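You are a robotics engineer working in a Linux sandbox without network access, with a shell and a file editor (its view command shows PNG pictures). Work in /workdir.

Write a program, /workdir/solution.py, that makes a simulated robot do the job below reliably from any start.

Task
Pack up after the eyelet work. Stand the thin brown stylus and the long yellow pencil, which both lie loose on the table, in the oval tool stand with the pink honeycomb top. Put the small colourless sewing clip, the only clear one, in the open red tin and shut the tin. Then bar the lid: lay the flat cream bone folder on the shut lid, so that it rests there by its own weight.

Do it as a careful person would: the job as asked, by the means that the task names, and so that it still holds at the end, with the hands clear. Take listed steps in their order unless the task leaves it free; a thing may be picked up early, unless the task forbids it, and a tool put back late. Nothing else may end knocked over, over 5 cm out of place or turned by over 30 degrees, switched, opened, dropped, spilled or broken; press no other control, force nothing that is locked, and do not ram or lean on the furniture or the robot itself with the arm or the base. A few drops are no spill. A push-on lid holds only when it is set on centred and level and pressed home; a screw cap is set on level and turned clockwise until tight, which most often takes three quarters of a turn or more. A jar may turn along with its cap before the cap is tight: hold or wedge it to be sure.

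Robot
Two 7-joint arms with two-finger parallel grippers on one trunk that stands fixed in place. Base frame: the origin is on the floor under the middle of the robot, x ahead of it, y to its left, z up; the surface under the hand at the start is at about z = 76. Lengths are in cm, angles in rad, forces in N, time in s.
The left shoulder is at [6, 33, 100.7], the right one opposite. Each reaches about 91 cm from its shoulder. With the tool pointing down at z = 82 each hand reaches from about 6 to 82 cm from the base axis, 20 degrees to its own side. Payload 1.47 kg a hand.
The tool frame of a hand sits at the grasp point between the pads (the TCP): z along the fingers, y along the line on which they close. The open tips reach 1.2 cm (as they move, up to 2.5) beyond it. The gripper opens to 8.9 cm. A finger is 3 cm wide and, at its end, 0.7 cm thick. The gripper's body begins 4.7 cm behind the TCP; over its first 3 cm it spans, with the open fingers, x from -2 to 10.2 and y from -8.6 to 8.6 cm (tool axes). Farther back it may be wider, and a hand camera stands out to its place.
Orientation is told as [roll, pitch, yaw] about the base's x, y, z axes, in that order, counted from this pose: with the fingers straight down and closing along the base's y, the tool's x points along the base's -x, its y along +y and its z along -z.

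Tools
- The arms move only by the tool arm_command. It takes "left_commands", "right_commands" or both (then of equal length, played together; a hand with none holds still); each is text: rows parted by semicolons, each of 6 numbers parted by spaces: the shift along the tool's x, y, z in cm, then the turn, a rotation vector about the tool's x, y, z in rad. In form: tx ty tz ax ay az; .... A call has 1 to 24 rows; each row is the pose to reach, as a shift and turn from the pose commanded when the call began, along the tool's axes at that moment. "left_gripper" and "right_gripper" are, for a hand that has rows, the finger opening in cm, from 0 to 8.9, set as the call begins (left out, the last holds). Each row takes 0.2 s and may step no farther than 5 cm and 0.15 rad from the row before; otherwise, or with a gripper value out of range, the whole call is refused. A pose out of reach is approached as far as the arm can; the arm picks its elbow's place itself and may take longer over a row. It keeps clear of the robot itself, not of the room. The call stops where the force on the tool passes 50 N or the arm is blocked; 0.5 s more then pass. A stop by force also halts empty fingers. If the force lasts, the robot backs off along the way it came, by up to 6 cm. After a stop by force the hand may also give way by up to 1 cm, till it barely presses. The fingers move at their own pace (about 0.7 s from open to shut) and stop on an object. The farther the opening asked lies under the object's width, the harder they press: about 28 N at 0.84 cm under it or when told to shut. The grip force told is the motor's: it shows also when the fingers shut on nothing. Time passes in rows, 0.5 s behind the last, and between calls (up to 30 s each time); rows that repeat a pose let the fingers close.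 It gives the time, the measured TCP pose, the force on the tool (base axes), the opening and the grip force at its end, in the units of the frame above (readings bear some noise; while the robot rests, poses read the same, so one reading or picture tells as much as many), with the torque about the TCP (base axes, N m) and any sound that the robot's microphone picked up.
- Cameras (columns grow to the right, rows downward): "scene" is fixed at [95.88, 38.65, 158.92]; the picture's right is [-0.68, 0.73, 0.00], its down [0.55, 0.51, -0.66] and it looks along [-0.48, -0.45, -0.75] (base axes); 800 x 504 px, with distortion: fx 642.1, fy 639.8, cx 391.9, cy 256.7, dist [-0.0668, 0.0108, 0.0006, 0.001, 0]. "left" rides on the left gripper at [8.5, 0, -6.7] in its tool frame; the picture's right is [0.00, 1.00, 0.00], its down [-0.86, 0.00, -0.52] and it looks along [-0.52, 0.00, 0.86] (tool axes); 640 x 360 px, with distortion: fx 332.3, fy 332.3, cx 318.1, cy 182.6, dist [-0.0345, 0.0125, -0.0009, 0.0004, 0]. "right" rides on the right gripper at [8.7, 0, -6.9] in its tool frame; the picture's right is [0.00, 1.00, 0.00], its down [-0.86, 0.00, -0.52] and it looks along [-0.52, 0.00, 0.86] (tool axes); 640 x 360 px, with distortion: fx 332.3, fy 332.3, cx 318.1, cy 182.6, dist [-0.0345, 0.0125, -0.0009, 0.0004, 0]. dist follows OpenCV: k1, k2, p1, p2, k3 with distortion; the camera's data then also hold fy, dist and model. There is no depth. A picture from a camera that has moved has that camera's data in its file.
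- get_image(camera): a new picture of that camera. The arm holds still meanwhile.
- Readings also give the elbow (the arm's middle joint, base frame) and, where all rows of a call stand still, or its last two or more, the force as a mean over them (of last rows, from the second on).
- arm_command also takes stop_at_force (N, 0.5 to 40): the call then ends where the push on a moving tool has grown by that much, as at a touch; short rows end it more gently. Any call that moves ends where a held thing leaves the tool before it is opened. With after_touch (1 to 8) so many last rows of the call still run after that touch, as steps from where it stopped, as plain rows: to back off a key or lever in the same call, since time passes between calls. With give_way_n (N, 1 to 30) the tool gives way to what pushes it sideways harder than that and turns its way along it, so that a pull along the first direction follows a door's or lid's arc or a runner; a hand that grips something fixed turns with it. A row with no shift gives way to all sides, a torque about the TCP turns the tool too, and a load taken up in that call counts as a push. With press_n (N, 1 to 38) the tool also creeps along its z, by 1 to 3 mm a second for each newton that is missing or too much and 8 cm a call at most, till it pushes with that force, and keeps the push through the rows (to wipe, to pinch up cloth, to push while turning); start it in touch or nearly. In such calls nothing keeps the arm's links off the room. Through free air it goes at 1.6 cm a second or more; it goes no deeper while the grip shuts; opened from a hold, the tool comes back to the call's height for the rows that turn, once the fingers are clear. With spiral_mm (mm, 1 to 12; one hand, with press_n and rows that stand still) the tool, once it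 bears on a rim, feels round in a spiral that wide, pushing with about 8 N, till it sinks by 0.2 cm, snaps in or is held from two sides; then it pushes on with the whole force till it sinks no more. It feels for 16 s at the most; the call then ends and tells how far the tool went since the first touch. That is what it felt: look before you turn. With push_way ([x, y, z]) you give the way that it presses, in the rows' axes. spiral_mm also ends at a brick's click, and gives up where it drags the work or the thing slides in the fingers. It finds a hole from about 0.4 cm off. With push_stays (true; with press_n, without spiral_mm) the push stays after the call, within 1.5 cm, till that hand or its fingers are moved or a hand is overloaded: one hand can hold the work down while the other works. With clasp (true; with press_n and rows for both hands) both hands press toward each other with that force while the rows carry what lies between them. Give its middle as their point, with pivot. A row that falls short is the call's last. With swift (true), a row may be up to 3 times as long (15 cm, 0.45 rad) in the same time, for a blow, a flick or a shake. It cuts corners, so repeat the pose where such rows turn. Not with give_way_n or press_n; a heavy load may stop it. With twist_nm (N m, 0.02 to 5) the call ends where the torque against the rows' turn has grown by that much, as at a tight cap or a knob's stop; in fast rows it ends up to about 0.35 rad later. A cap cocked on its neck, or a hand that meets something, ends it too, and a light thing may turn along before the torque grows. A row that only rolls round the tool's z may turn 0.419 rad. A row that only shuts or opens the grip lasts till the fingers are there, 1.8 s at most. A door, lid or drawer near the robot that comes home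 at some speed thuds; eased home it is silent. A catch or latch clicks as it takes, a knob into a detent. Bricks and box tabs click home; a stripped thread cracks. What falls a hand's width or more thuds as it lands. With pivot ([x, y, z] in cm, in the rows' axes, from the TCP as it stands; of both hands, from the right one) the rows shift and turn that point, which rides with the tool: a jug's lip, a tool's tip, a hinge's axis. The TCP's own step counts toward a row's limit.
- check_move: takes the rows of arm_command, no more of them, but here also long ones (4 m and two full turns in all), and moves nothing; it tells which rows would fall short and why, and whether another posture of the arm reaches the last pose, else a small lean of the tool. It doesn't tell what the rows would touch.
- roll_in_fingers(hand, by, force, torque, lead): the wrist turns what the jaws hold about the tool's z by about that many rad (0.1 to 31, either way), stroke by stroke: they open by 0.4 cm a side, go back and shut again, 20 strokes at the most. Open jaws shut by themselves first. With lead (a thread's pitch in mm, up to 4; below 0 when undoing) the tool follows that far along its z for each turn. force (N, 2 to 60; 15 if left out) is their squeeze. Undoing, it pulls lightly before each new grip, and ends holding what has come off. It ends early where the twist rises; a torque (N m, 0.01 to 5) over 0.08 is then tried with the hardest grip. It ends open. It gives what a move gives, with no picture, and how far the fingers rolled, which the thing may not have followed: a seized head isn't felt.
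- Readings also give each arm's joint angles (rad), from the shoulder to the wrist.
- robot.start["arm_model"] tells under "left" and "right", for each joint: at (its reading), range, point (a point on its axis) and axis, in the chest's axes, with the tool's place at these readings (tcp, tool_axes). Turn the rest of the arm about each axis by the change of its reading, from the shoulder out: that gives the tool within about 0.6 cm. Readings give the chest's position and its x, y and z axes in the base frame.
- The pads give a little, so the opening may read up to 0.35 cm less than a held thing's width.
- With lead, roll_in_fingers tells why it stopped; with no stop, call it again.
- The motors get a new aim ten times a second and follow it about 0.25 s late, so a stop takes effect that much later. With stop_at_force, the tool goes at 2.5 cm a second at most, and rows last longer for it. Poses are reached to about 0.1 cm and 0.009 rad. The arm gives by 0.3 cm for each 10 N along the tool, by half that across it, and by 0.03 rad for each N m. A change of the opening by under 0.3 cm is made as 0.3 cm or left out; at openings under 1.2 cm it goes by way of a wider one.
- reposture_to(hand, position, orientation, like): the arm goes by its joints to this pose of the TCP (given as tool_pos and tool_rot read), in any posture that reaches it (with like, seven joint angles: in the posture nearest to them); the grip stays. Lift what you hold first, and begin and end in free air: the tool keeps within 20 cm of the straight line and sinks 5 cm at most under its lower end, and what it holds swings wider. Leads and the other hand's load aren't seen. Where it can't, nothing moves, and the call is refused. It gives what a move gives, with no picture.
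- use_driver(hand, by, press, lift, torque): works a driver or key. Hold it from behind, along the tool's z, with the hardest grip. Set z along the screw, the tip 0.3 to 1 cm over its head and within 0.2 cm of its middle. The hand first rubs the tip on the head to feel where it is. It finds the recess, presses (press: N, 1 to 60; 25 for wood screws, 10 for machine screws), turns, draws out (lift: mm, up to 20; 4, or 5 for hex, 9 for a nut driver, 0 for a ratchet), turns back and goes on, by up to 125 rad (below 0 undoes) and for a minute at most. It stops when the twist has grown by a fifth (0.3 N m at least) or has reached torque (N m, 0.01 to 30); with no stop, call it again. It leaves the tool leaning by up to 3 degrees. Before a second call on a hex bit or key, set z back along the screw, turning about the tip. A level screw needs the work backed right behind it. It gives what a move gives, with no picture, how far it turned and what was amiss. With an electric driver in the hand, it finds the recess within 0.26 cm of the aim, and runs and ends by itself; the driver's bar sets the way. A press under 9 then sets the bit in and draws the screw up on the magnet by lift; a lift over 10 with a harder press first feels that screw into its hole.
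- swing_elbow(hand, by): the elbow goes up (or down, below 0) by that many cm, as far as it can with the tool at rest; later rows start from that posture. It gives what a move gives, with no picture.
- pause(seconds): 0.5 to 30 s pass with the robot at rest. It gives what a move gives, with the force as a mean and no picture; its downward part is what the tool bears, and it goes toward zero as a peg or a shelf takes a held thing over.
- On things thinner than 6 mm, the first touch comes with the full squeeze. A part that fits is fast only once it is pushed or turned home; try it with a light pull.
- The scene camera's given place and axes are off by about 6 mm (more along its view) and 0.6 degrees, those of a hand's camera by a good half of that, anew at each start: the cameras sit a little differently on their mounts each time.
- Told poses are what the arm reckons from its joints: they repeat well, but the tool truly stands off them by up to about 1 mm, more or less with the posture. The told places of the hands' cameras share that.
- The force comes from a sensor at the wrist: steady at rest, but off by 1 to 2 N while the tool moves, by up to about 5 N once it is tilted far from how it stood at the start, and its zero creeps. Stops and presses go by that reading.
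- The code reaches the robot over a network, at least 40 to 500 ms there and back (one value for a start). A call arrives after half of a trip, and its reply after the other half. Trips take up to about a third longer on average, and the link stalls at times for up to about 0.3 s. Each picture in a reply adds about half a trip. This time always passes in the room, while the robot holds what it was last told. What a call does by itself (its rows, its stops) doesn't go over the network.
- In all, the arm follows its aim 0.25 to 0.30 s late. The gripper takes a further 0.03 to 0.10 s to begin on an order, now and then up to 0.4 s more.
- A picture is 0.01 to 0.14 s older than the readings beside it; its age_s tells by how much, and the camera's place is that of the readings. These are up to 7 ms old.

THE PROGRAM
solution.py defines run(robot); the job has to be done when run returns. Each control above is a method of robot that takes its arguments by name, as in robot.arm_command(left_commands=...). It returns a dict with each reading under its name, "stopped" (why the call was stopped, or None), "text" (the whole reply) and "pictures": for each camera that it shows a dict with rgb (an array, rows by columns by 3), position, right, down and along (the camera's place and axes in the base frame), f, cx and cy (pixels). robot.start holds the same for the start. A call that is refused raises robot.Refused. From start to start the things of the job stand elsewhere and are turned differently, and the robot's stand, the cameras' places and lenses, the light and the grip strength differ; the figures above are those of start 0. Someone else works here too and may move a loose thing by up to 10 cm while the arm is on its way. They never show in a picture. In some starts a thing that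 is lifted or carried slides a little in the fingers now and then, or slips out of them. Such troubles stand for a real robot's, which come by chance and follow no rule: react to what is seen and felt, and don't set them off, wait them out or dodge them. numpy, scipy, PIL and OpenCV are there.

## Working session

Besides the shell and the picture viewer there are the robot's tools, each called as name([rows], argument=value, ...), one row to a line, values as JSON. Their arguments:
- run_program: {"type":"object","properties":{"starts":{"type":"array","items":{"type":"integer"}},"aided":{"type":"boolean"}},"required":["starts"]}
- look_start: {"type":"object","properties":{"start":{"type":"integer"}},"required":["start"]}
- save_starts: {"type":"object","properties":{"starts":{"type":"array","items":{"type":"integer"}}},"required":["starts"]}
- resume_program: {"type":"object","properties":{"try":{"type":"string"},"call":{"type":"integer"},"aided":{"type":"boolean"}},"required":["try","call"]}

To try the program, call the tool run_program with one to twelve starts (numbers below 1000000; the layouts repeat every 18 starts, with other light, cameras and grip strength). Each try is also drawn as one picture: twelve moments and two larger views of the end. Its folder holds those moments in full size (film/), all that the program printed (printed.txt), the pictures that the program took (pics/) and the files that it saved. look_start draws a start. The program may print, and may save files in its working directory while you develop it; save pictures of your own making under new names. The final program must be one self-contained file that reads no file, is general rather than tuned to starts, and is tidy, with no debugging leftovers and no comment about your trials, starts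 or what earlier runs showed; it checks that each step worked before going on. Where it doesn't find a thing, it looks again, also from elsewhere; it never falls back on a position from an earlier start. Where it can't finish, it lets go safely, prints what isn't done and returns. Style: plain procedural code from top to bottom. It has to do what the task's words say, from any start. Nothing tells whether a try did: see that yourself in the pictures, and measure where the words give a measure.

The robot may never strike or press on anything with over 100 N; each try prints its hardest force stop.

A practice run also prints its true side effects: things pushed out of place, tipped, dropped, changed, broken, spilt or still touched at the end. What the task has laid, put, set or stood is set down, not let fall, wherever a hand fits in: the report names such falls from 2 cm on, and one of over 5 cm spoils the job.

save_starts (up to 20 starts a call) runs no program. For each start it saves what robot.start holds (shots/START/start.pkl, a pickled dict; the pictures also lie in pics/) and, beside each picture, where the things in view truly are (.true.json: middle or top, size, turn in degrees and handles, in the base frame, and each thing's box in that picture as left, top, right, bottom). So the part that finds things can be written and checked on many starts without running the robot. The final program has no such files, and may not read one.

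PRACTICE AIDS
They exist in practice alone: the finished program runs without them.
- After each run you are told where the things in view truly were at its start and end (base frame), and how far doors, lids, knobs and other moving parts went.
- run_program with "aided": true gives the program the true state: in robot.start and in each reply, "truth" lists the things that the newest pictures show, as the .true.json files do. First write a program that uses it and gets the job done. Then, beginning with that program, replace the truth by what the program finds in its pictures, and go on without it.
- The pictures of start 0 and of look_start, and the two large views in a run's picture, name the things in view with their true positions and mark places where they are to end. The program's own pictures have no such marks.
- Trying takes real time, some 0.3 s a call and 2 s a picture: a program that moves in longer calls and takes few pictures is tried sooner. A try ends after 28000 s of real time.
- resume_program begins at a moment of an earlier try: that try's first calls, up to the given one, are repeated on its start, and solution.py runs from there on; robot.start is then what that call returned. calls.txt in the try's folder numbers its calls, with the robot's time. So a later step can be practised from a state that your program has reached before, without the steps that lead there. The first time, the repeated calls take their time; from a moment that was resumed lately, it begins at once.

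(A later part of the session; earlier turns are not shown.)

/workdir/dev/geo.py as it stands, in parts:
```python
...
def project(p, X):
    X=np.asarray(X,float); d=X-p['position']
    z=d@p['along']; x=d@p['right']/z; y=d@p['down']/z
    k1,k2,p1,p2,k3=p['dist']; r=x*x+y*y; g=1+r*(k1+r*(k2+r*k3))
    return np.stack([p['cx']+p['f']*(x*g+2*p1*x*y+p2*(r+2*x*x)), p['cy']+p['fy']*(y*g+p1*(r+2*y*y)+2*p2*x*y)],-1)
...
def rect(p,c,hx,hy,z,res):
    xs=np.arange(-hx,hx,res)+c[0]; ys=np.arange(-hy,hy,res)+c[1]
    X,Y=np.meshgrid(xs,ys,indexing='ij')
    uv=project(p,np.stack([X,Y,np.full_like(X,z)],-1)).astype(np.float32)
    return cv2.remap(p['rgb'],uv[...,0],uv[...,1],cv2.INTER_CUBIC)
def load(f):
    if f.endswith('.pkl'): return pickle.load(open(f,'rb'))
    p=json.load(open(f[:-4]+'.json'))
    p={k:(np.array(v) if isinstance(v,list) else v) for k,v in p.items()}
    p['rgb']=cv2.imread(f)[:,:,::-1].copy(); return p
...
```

View /workdir/dev/a.png

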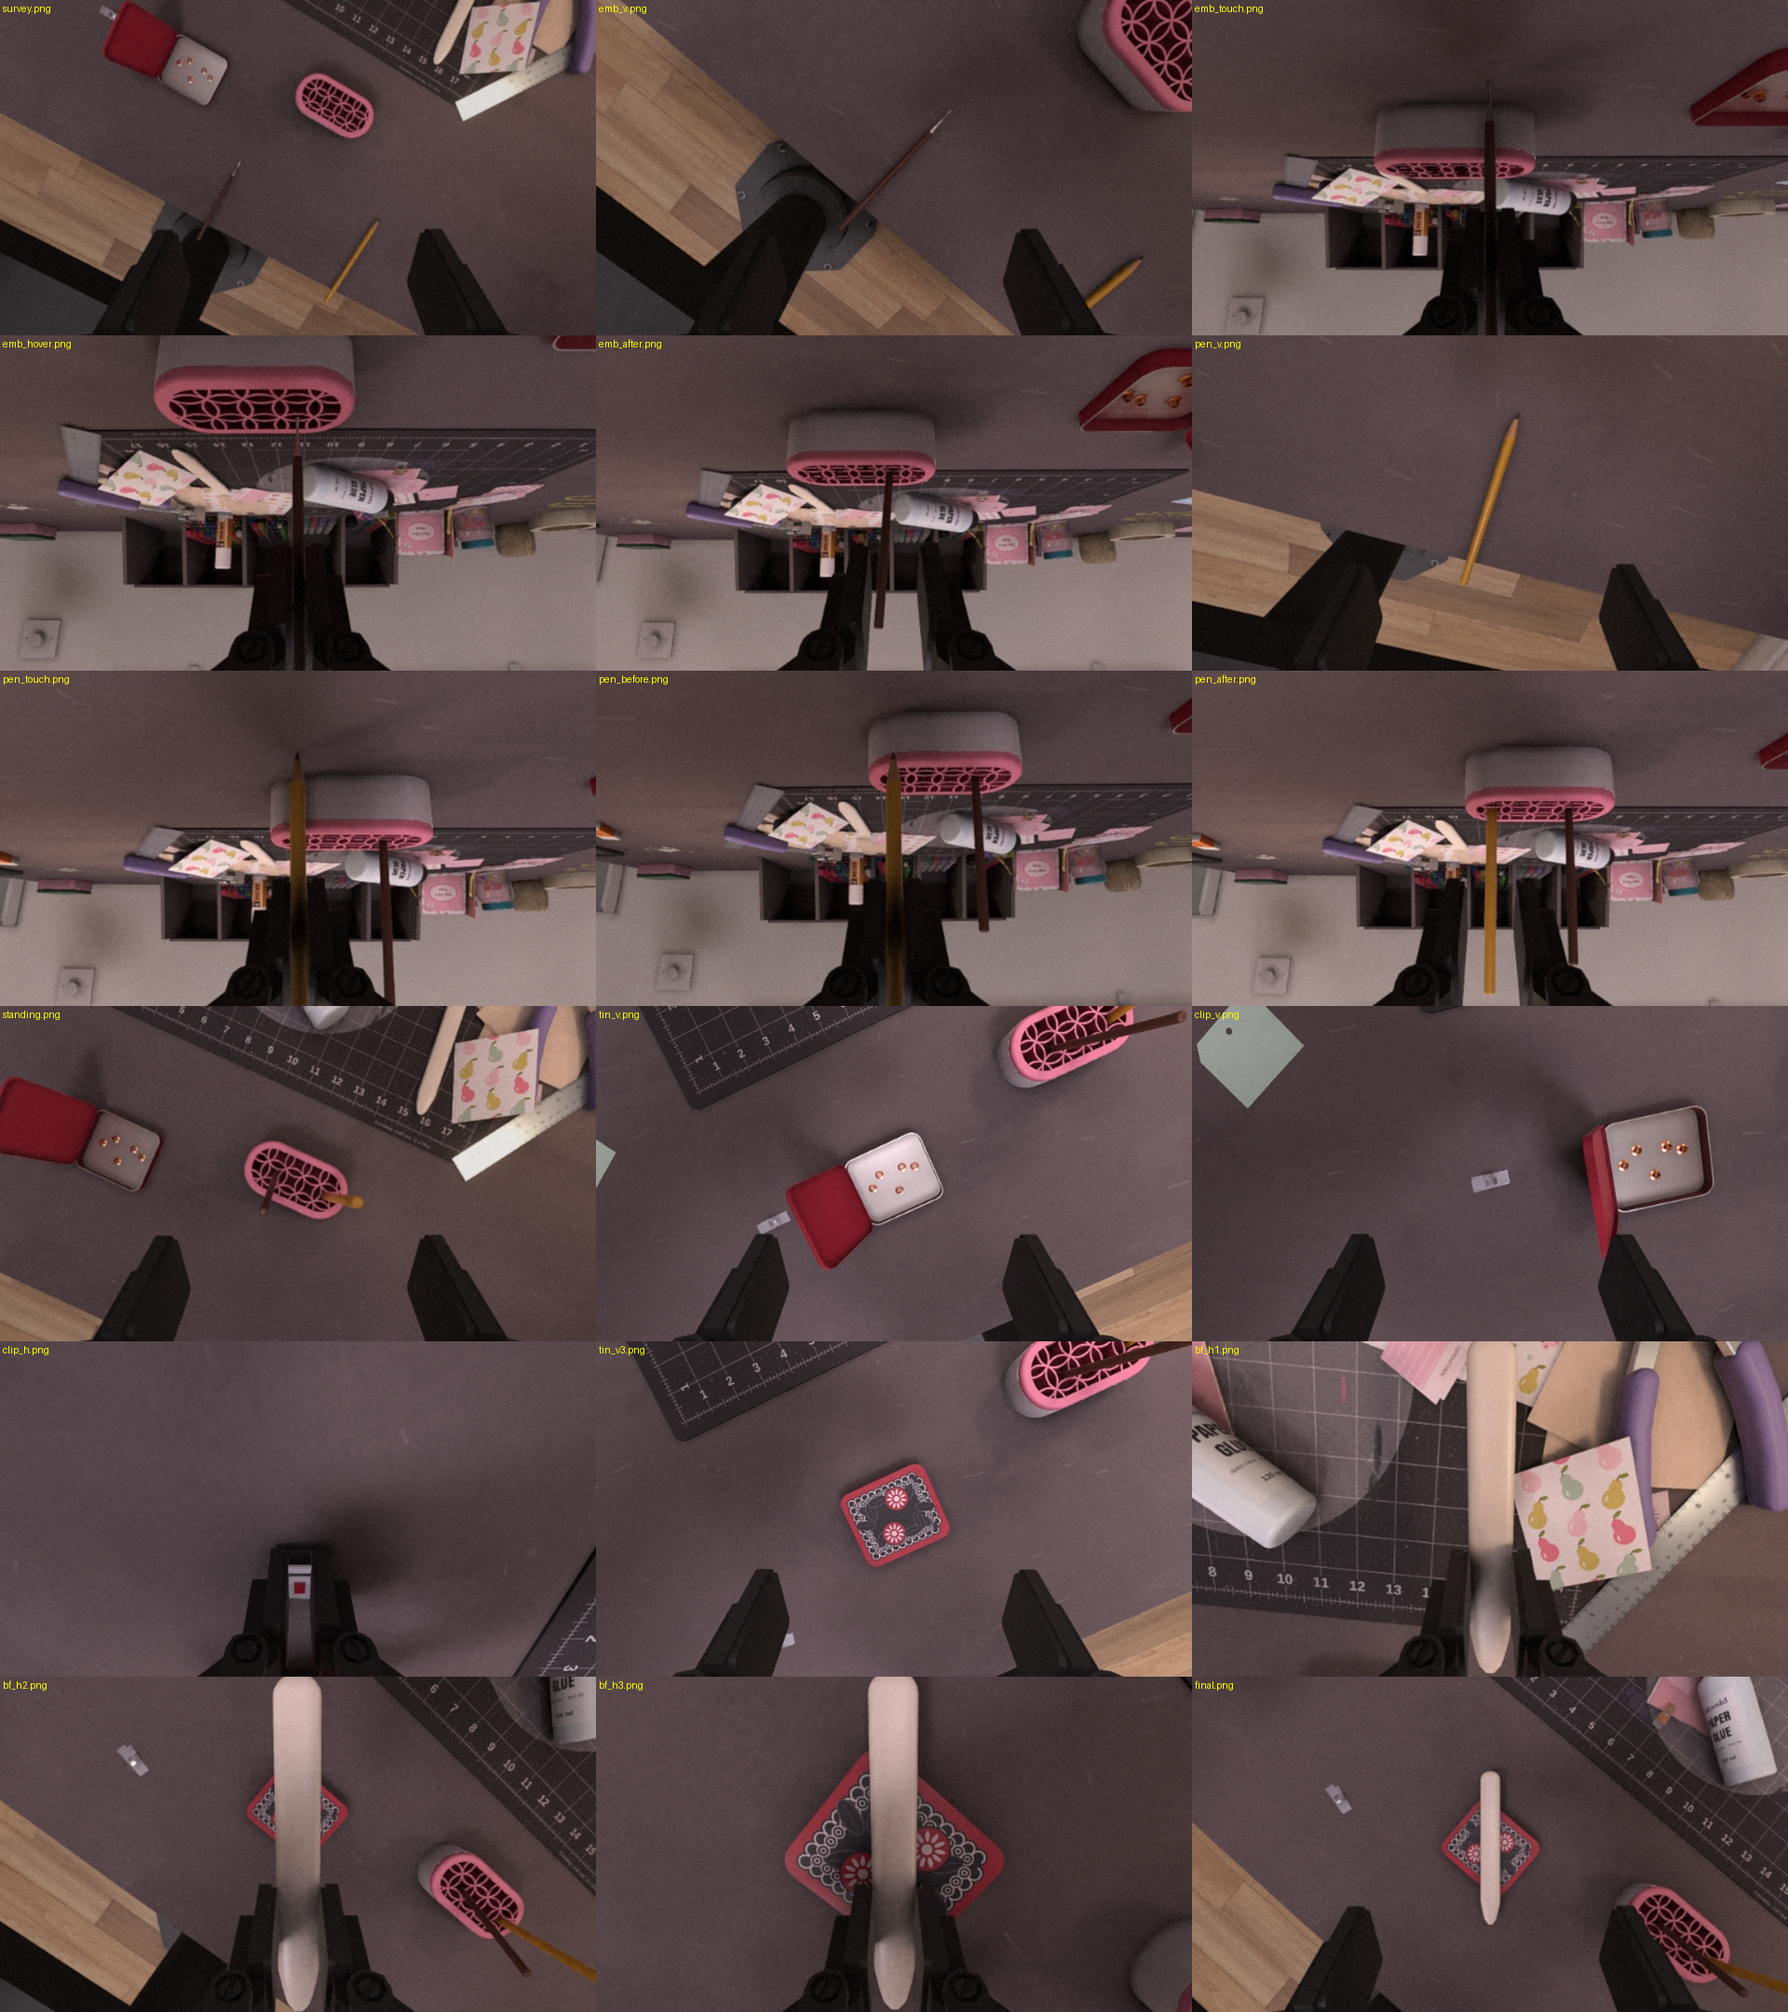

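```bash
cd /workdir; cat > dev/t2.py <<'E'
import sys; sys.path.insert(0,'dev')
from geo import *
np.set_printoptions(precision=2,suppress=True,linewidth=150)
pts={'pencil':(46,-21.8,76.6),'stylus':(43,-0.9,76.5),'rim':(57.65,-8,79.4),'lid':(55,15.2,80.4),'tinfloor':(53.3,8,76.1),'clip':(56,22.9,76.8),'folder':(75,-16.5,76.7),'mat':(73,-12.5,76.2),'table':(50,-12,76),'table2':(48,20,76),'floor':(10,-10,0)}
out={k:[] for k in pts}
for s in range(18):
    T=json.load(open(f'shots/{s}/pics/000_scene.true.json'))['things']
    c=[t for t in T if t['name']=='tool stand'][0]['centre']; off=np.array([c[0]-60,c[1]+8,0])
    for h in('right','left'):
        p=load(f'shots/{s}/pics/000_{h}.png'); L=np.log(cv2.GaussianBlur(p['rgb'].astype(np.float32),(0,0),0.8)+4)
        med=np.median(L[::4,::4].reshape(-1,3),0)
        for k,X in pts.items():
            u,v=project(p,np.array(X)+off).round().astype(int)
            if not(8<u<632 and 8<v<235): continue
            W=L[v-6:v+7,u-6:u+7].reshape(-1,3)
            if k in('pencil','stylus'): q=W[np.argsort(W[:,0]-W[:,2])[-10]]
            elif k in('rim',): q=W[np.argsort(W[:,0])[-15]]
            elif k in('clip','folder'): q=W[np.argsort(W[:,1])[-30]]
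            else: q=np.median(W,0)
            out[k].append([q[0]-q[1],q[2]-q[1],q[1],q[0]-q[1]-med[0]+med[1],q[2]-q[1]-med[2]+med[1],q[1]-med[1]])
for k,v in out.items():
    if v: v=np.array(v); print('%-9s'%k,len(v),'min',v.min(0),'med',np.median(v,0),'max',v.max(0))
E
python3 dev/t2.py
cat > dev/t1.py <<'E'
import sys; sys.path.insert(0,'dev')
from geo import *
D='runs/005_start0/'
def g(im): return (255*(im/255.)**0.7).astype(np.uint8)
def ticks(im,hx,hy,res):
    for k in np.arange(-int(hy),int(hy)+1): cv2.line(im,(int((k+hy)/res),0),(int((k+hy)/res),10),(255,255,0))
    for k in np.arange(-int(hx),int(hx)+1): cv2.line(im,(0,int((k+hx)/res)),(10,int((k+hx)/res)),(255,255,0))
    return im
r=0.02
a=[ticks(g(rect(load(D+'tin_v.pkl'),(55,10),5,8,77,r)),5,8,r),ticks(g(rect(load(D+'tin_v3.pkl'),(55,10),5,8,77.2,r)),5,8,r)]
b=[ticks(g(rect(load(D+'bf_v.pkl'),(78.6,-16.1),10,4,76.7,r)).transpose(1,0,2).copy(),4,10,r)[:,100:900],ticks(g(rect(load(D+'emb_v2.pkl'),(47,-12),4,8,76.3,r)),4,8,r)]
c=[ticks(g(rect(load(D+'pen_v2.pkl'),(47,-12),4,8,76.3,r)),4,8,r),ticks(g(rect(load(D+'clip_v.pkl'),(56,22),2,4,76.6,r/2)),2,4,r/2)]
cv2.imwrite('dev/a.png',np.vstack([np.hstack(a),np.hstack(b),np.hstack(c)])[:,:,::-1])
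E
python3 dev/t1.py
```

```text
pencil    19 min [ 0.34 -0.99  4.26  0.1  -0.93  0.  ] med [ 0.37 -0.84  4.86  0.13 -0.85  0.45] max [ 0.48 -0.73  5.09  0.18 -0.75  0.62]
stylus    29 min [ 0.34 -0.17  3.27  0.16 -0.14 -1.09] med [ 0.44 -0.1   3.82  0.21 -0.11 -0.53] max [ 0.56  0.01  4.22  0.29 -0.01 -0.37]
rim       32 min [0.43 0.07 4.6  0.17 0.08 0.28] med [0.57 0.15 4.85 0.35 0.14 0.43] max [0.65 0.22 5.06 0.39 0.17 0.57]
lid       31 min [ 0.99  0.12  3.28  0.81  0.14 -0.96] med [ 1.28  0.24  3.66  1.07  0.24 -0.78] max [ 1.44  0.33  4.15  1.18  0.3  -0.34]
tinfloor  35 min [ 0.08 -0.09  4.64 -0.12 -0.1   0.07] med [ 0.16 -0.03  4.95 -0.08 -0.04  0.55] max [0.3  0.05 5.38 0.06 0.04 0.87]
clip      28 min [ 0.06 -0.02  3.73 -0.13  0.   -0.79] med [ 0.14  0.06  4.84 -0.1   0.04  0.53] max [1.32 0.22 5.18 1.05 0.22 0.62]
mat       8 min [ 0.15 -0.02  3.77 -0.06 -0.05 -0.46] med [ 0.2   0.02  4.08 -0.03 -0.02 -0.42] max [ 0.23  0.08  4.24 -0.    0.01 -0.28]
table     33 min [ 0.17 -0.06  4.27 -0.03 -0.01 -0.11] med [ 0.23  0.02  4.44 -0.01  0.    0.07] max [0.3  0.09 4.68 0.01 0.07 0.18]
table2    28 min [ 0.17 -0.04  4.18 -0.04  0.   -0.07] med [ 0.23  0.03  4.39 -0.01  0.02  0.01] max [ 0.29  0.1   4.61 -0.    0.09  0.08]
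```

View /workdir/dev/a.png

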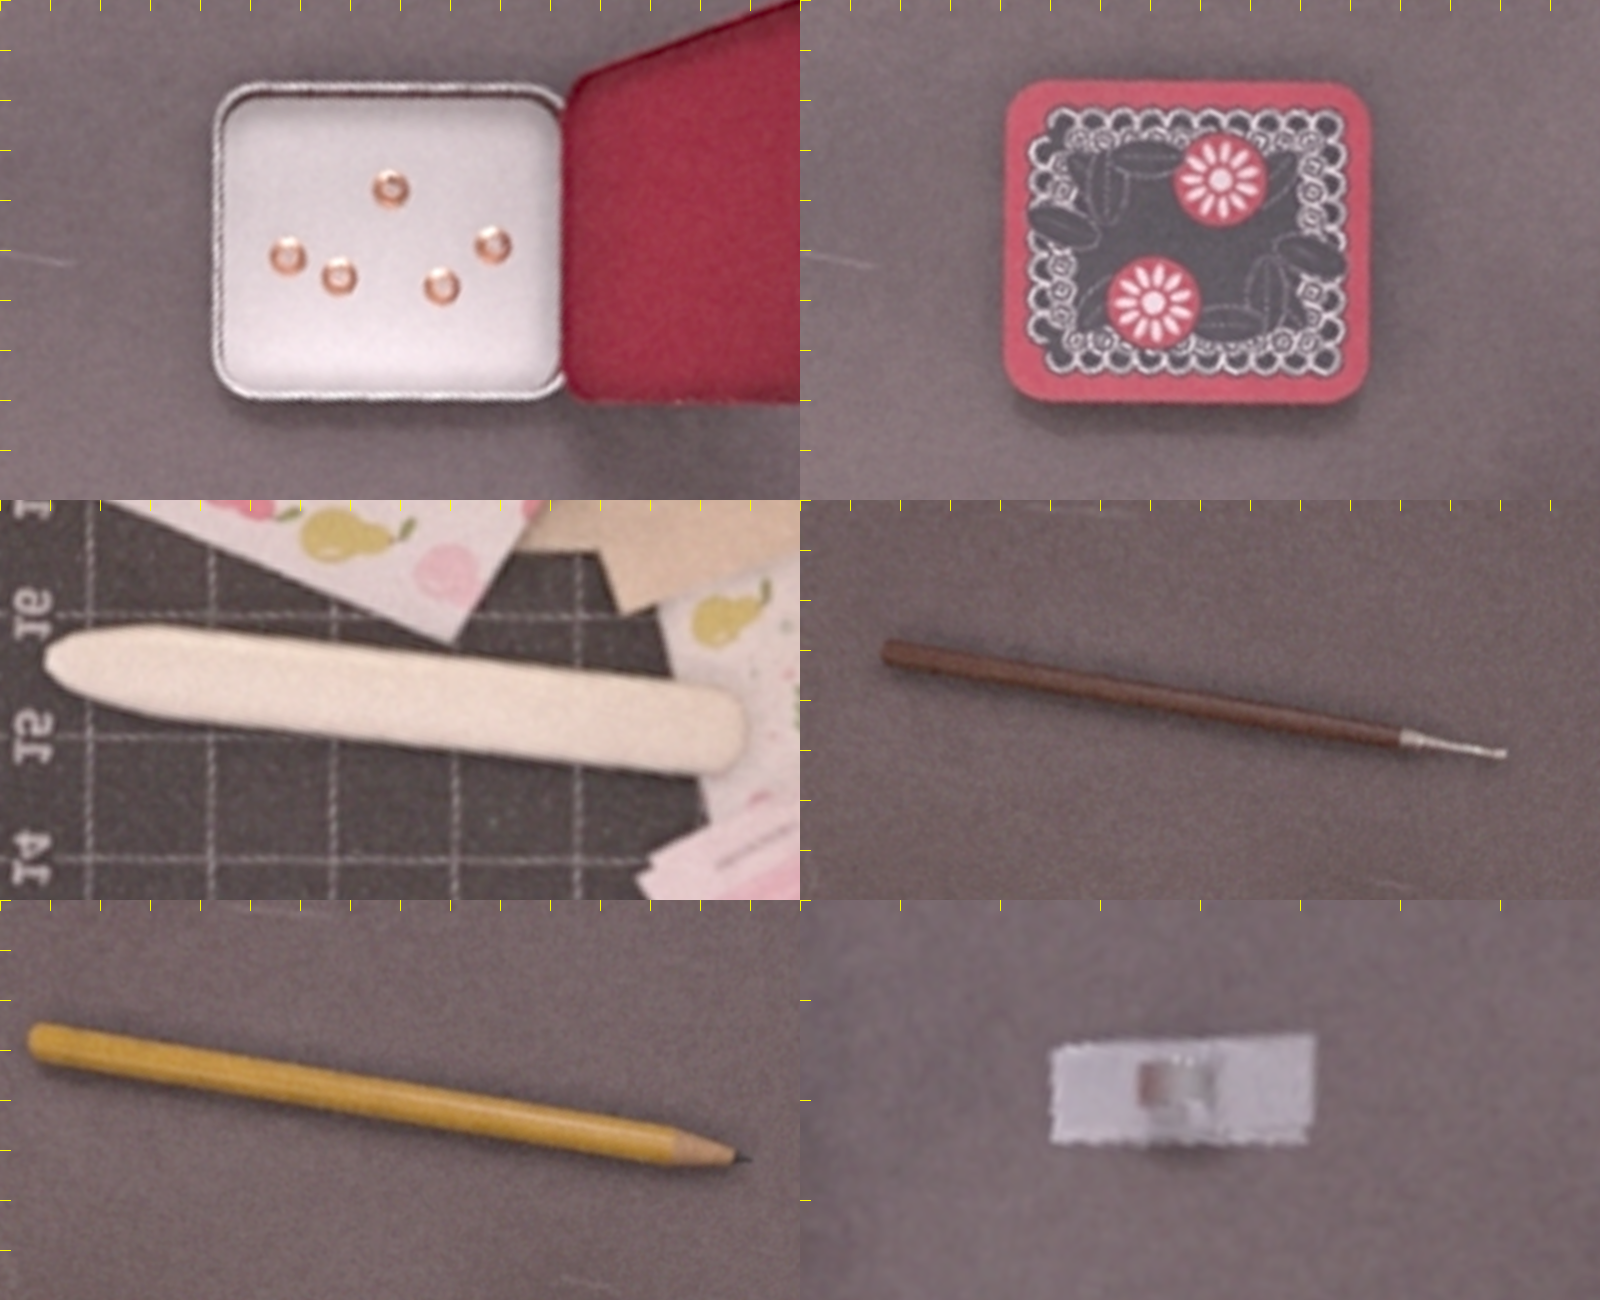

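```bash
cd /workdir; cat > dev/t3.py <<'E'
import sys; sys.path.insert(0,'dev')
from geo import *
from scipy.optimize import minimize
from scipy.ndimage import map_coordinates
np.set_printoptions(precision=3,suppress=True,linewidth=150)
# lattice model fit
p=load('runs/003_start3/top93.pkl')
G=cv2.GaussianBlur(p['rgb'][:,:,0].astype(np.float32),(0,0),0.6)
a,b=np.meshgrid(np.arange(-5.6,5.6,0.04),np.arange(-3.1,3.1,0.04),indexing='ij')
def model(a,b,m):
    half,ro,ri,pitch,oa,ob,rad,w=m
    d=np.hypot(np.maximum(np.abs(a)-half,0),b)
    s=lambda v:1/(1+np.exp(-np.clip(v/0.025,-30,30)))
    u=((a-oa)/pitch+0.5)%1-0.5; v=((b-ob)/pitch+0.5)%1-0.5
    rib=np.min([np.abs(np.hypot(u-i,v-j)*pitch-rad) for i in(-1,0,1) for j in(-1,0,1)],0)
    return s(ro-d)*np.maximum(s(d-ri),s(w-rib))+0.3*s(d-ro)
def cost(q):
    c,s=np.cos(q[2]),np.sin(q[2])
    X=np.stack([q[0]+a*c-b*s,q[1]+a*s+b*c,np.full_like(a,79.4)],-1); uv=project(p,X)
    I=map_coordinates(G,[uv[...,1],uv[...,0]],order=1)
    return -np.corrcoef(I.ravel(),model(a,b,q[3:]).ravel())[0,1]
q=np.array([49.91,-18.16,np.pi/2,2.45,2.7,2.02,1.83,0.38,0.28,1.29,0.065])
r=minimize(cost,q,method='Powell',options=dict(xtol=1e-3,ftol=1e-5,direc=np.eye(11)*0.02)); print(r.x,r.fun, 'scaled',r.x[3:]*5.15/(r.x[3]+r.x[4]))
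ims=[]
for f in ['runs/005_start0/pen_v2.png','runs/005_start0/clip_v.png','runs/003_start3/top110.png']:
    im=cv2.imread(f); im=(255*(im/255.)**0.5).astype(np.uint8)
    ims.append(cv2.resize(np.hstack([im[230:360,110:230],im[230:360,420:540]]),None,fx=2.6,fy=2.6,interpolation=cv2.INTER_CUBIC))
top=np.hstack(ims)
ims=[]
for n in ['emb_h1','emb_touch','emb_before','emb_hover','pen_h1','pen_touch','pen_before','pen_hover']:
    im=cv2.imread(f'runs/005_start0/{n}.png'); im=(255*(im/255.)**0.55).astype(np.uint8)
    ims.append(cv2.resize(im[70:170,300:339],None,fx=6,fy=6,interpolation=cv2.INTER_CUBIC))
cv2.imwrite('dev/a.png',np.vstack([top,np.hstack(ims)]))
E
python3 dev/t3.py; grep -n -A3 '^12 ' runs/005_start0/printed.txt | cut -c1-220 | tail -3
```

```text
[ 49.925 -18.186   1.578   2.519   2.665   2.015   1.821   0.406   0.301   1.285   0.081] -0.9765499803866534 scaled [2.502 2.648 2.002 1.809 0.404 0.299 1.276 0.081]
102-mv left [55.   7.7 78.8] 0.01 0.00 err [0.04 0.12 0.82] 0.000 stopped in row 14 (left hand): the force on the tool changed by as muc F [0.1, 0.1, 1.1] w 0.0 22.5 J [0.14, 0.524, 0.367, 1.894, -0.262, 0.77, 0.658] t 1
103-5, 1.319, 0.093]
104-right_elbow: [-7.49, -39.99, 126.29]
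```

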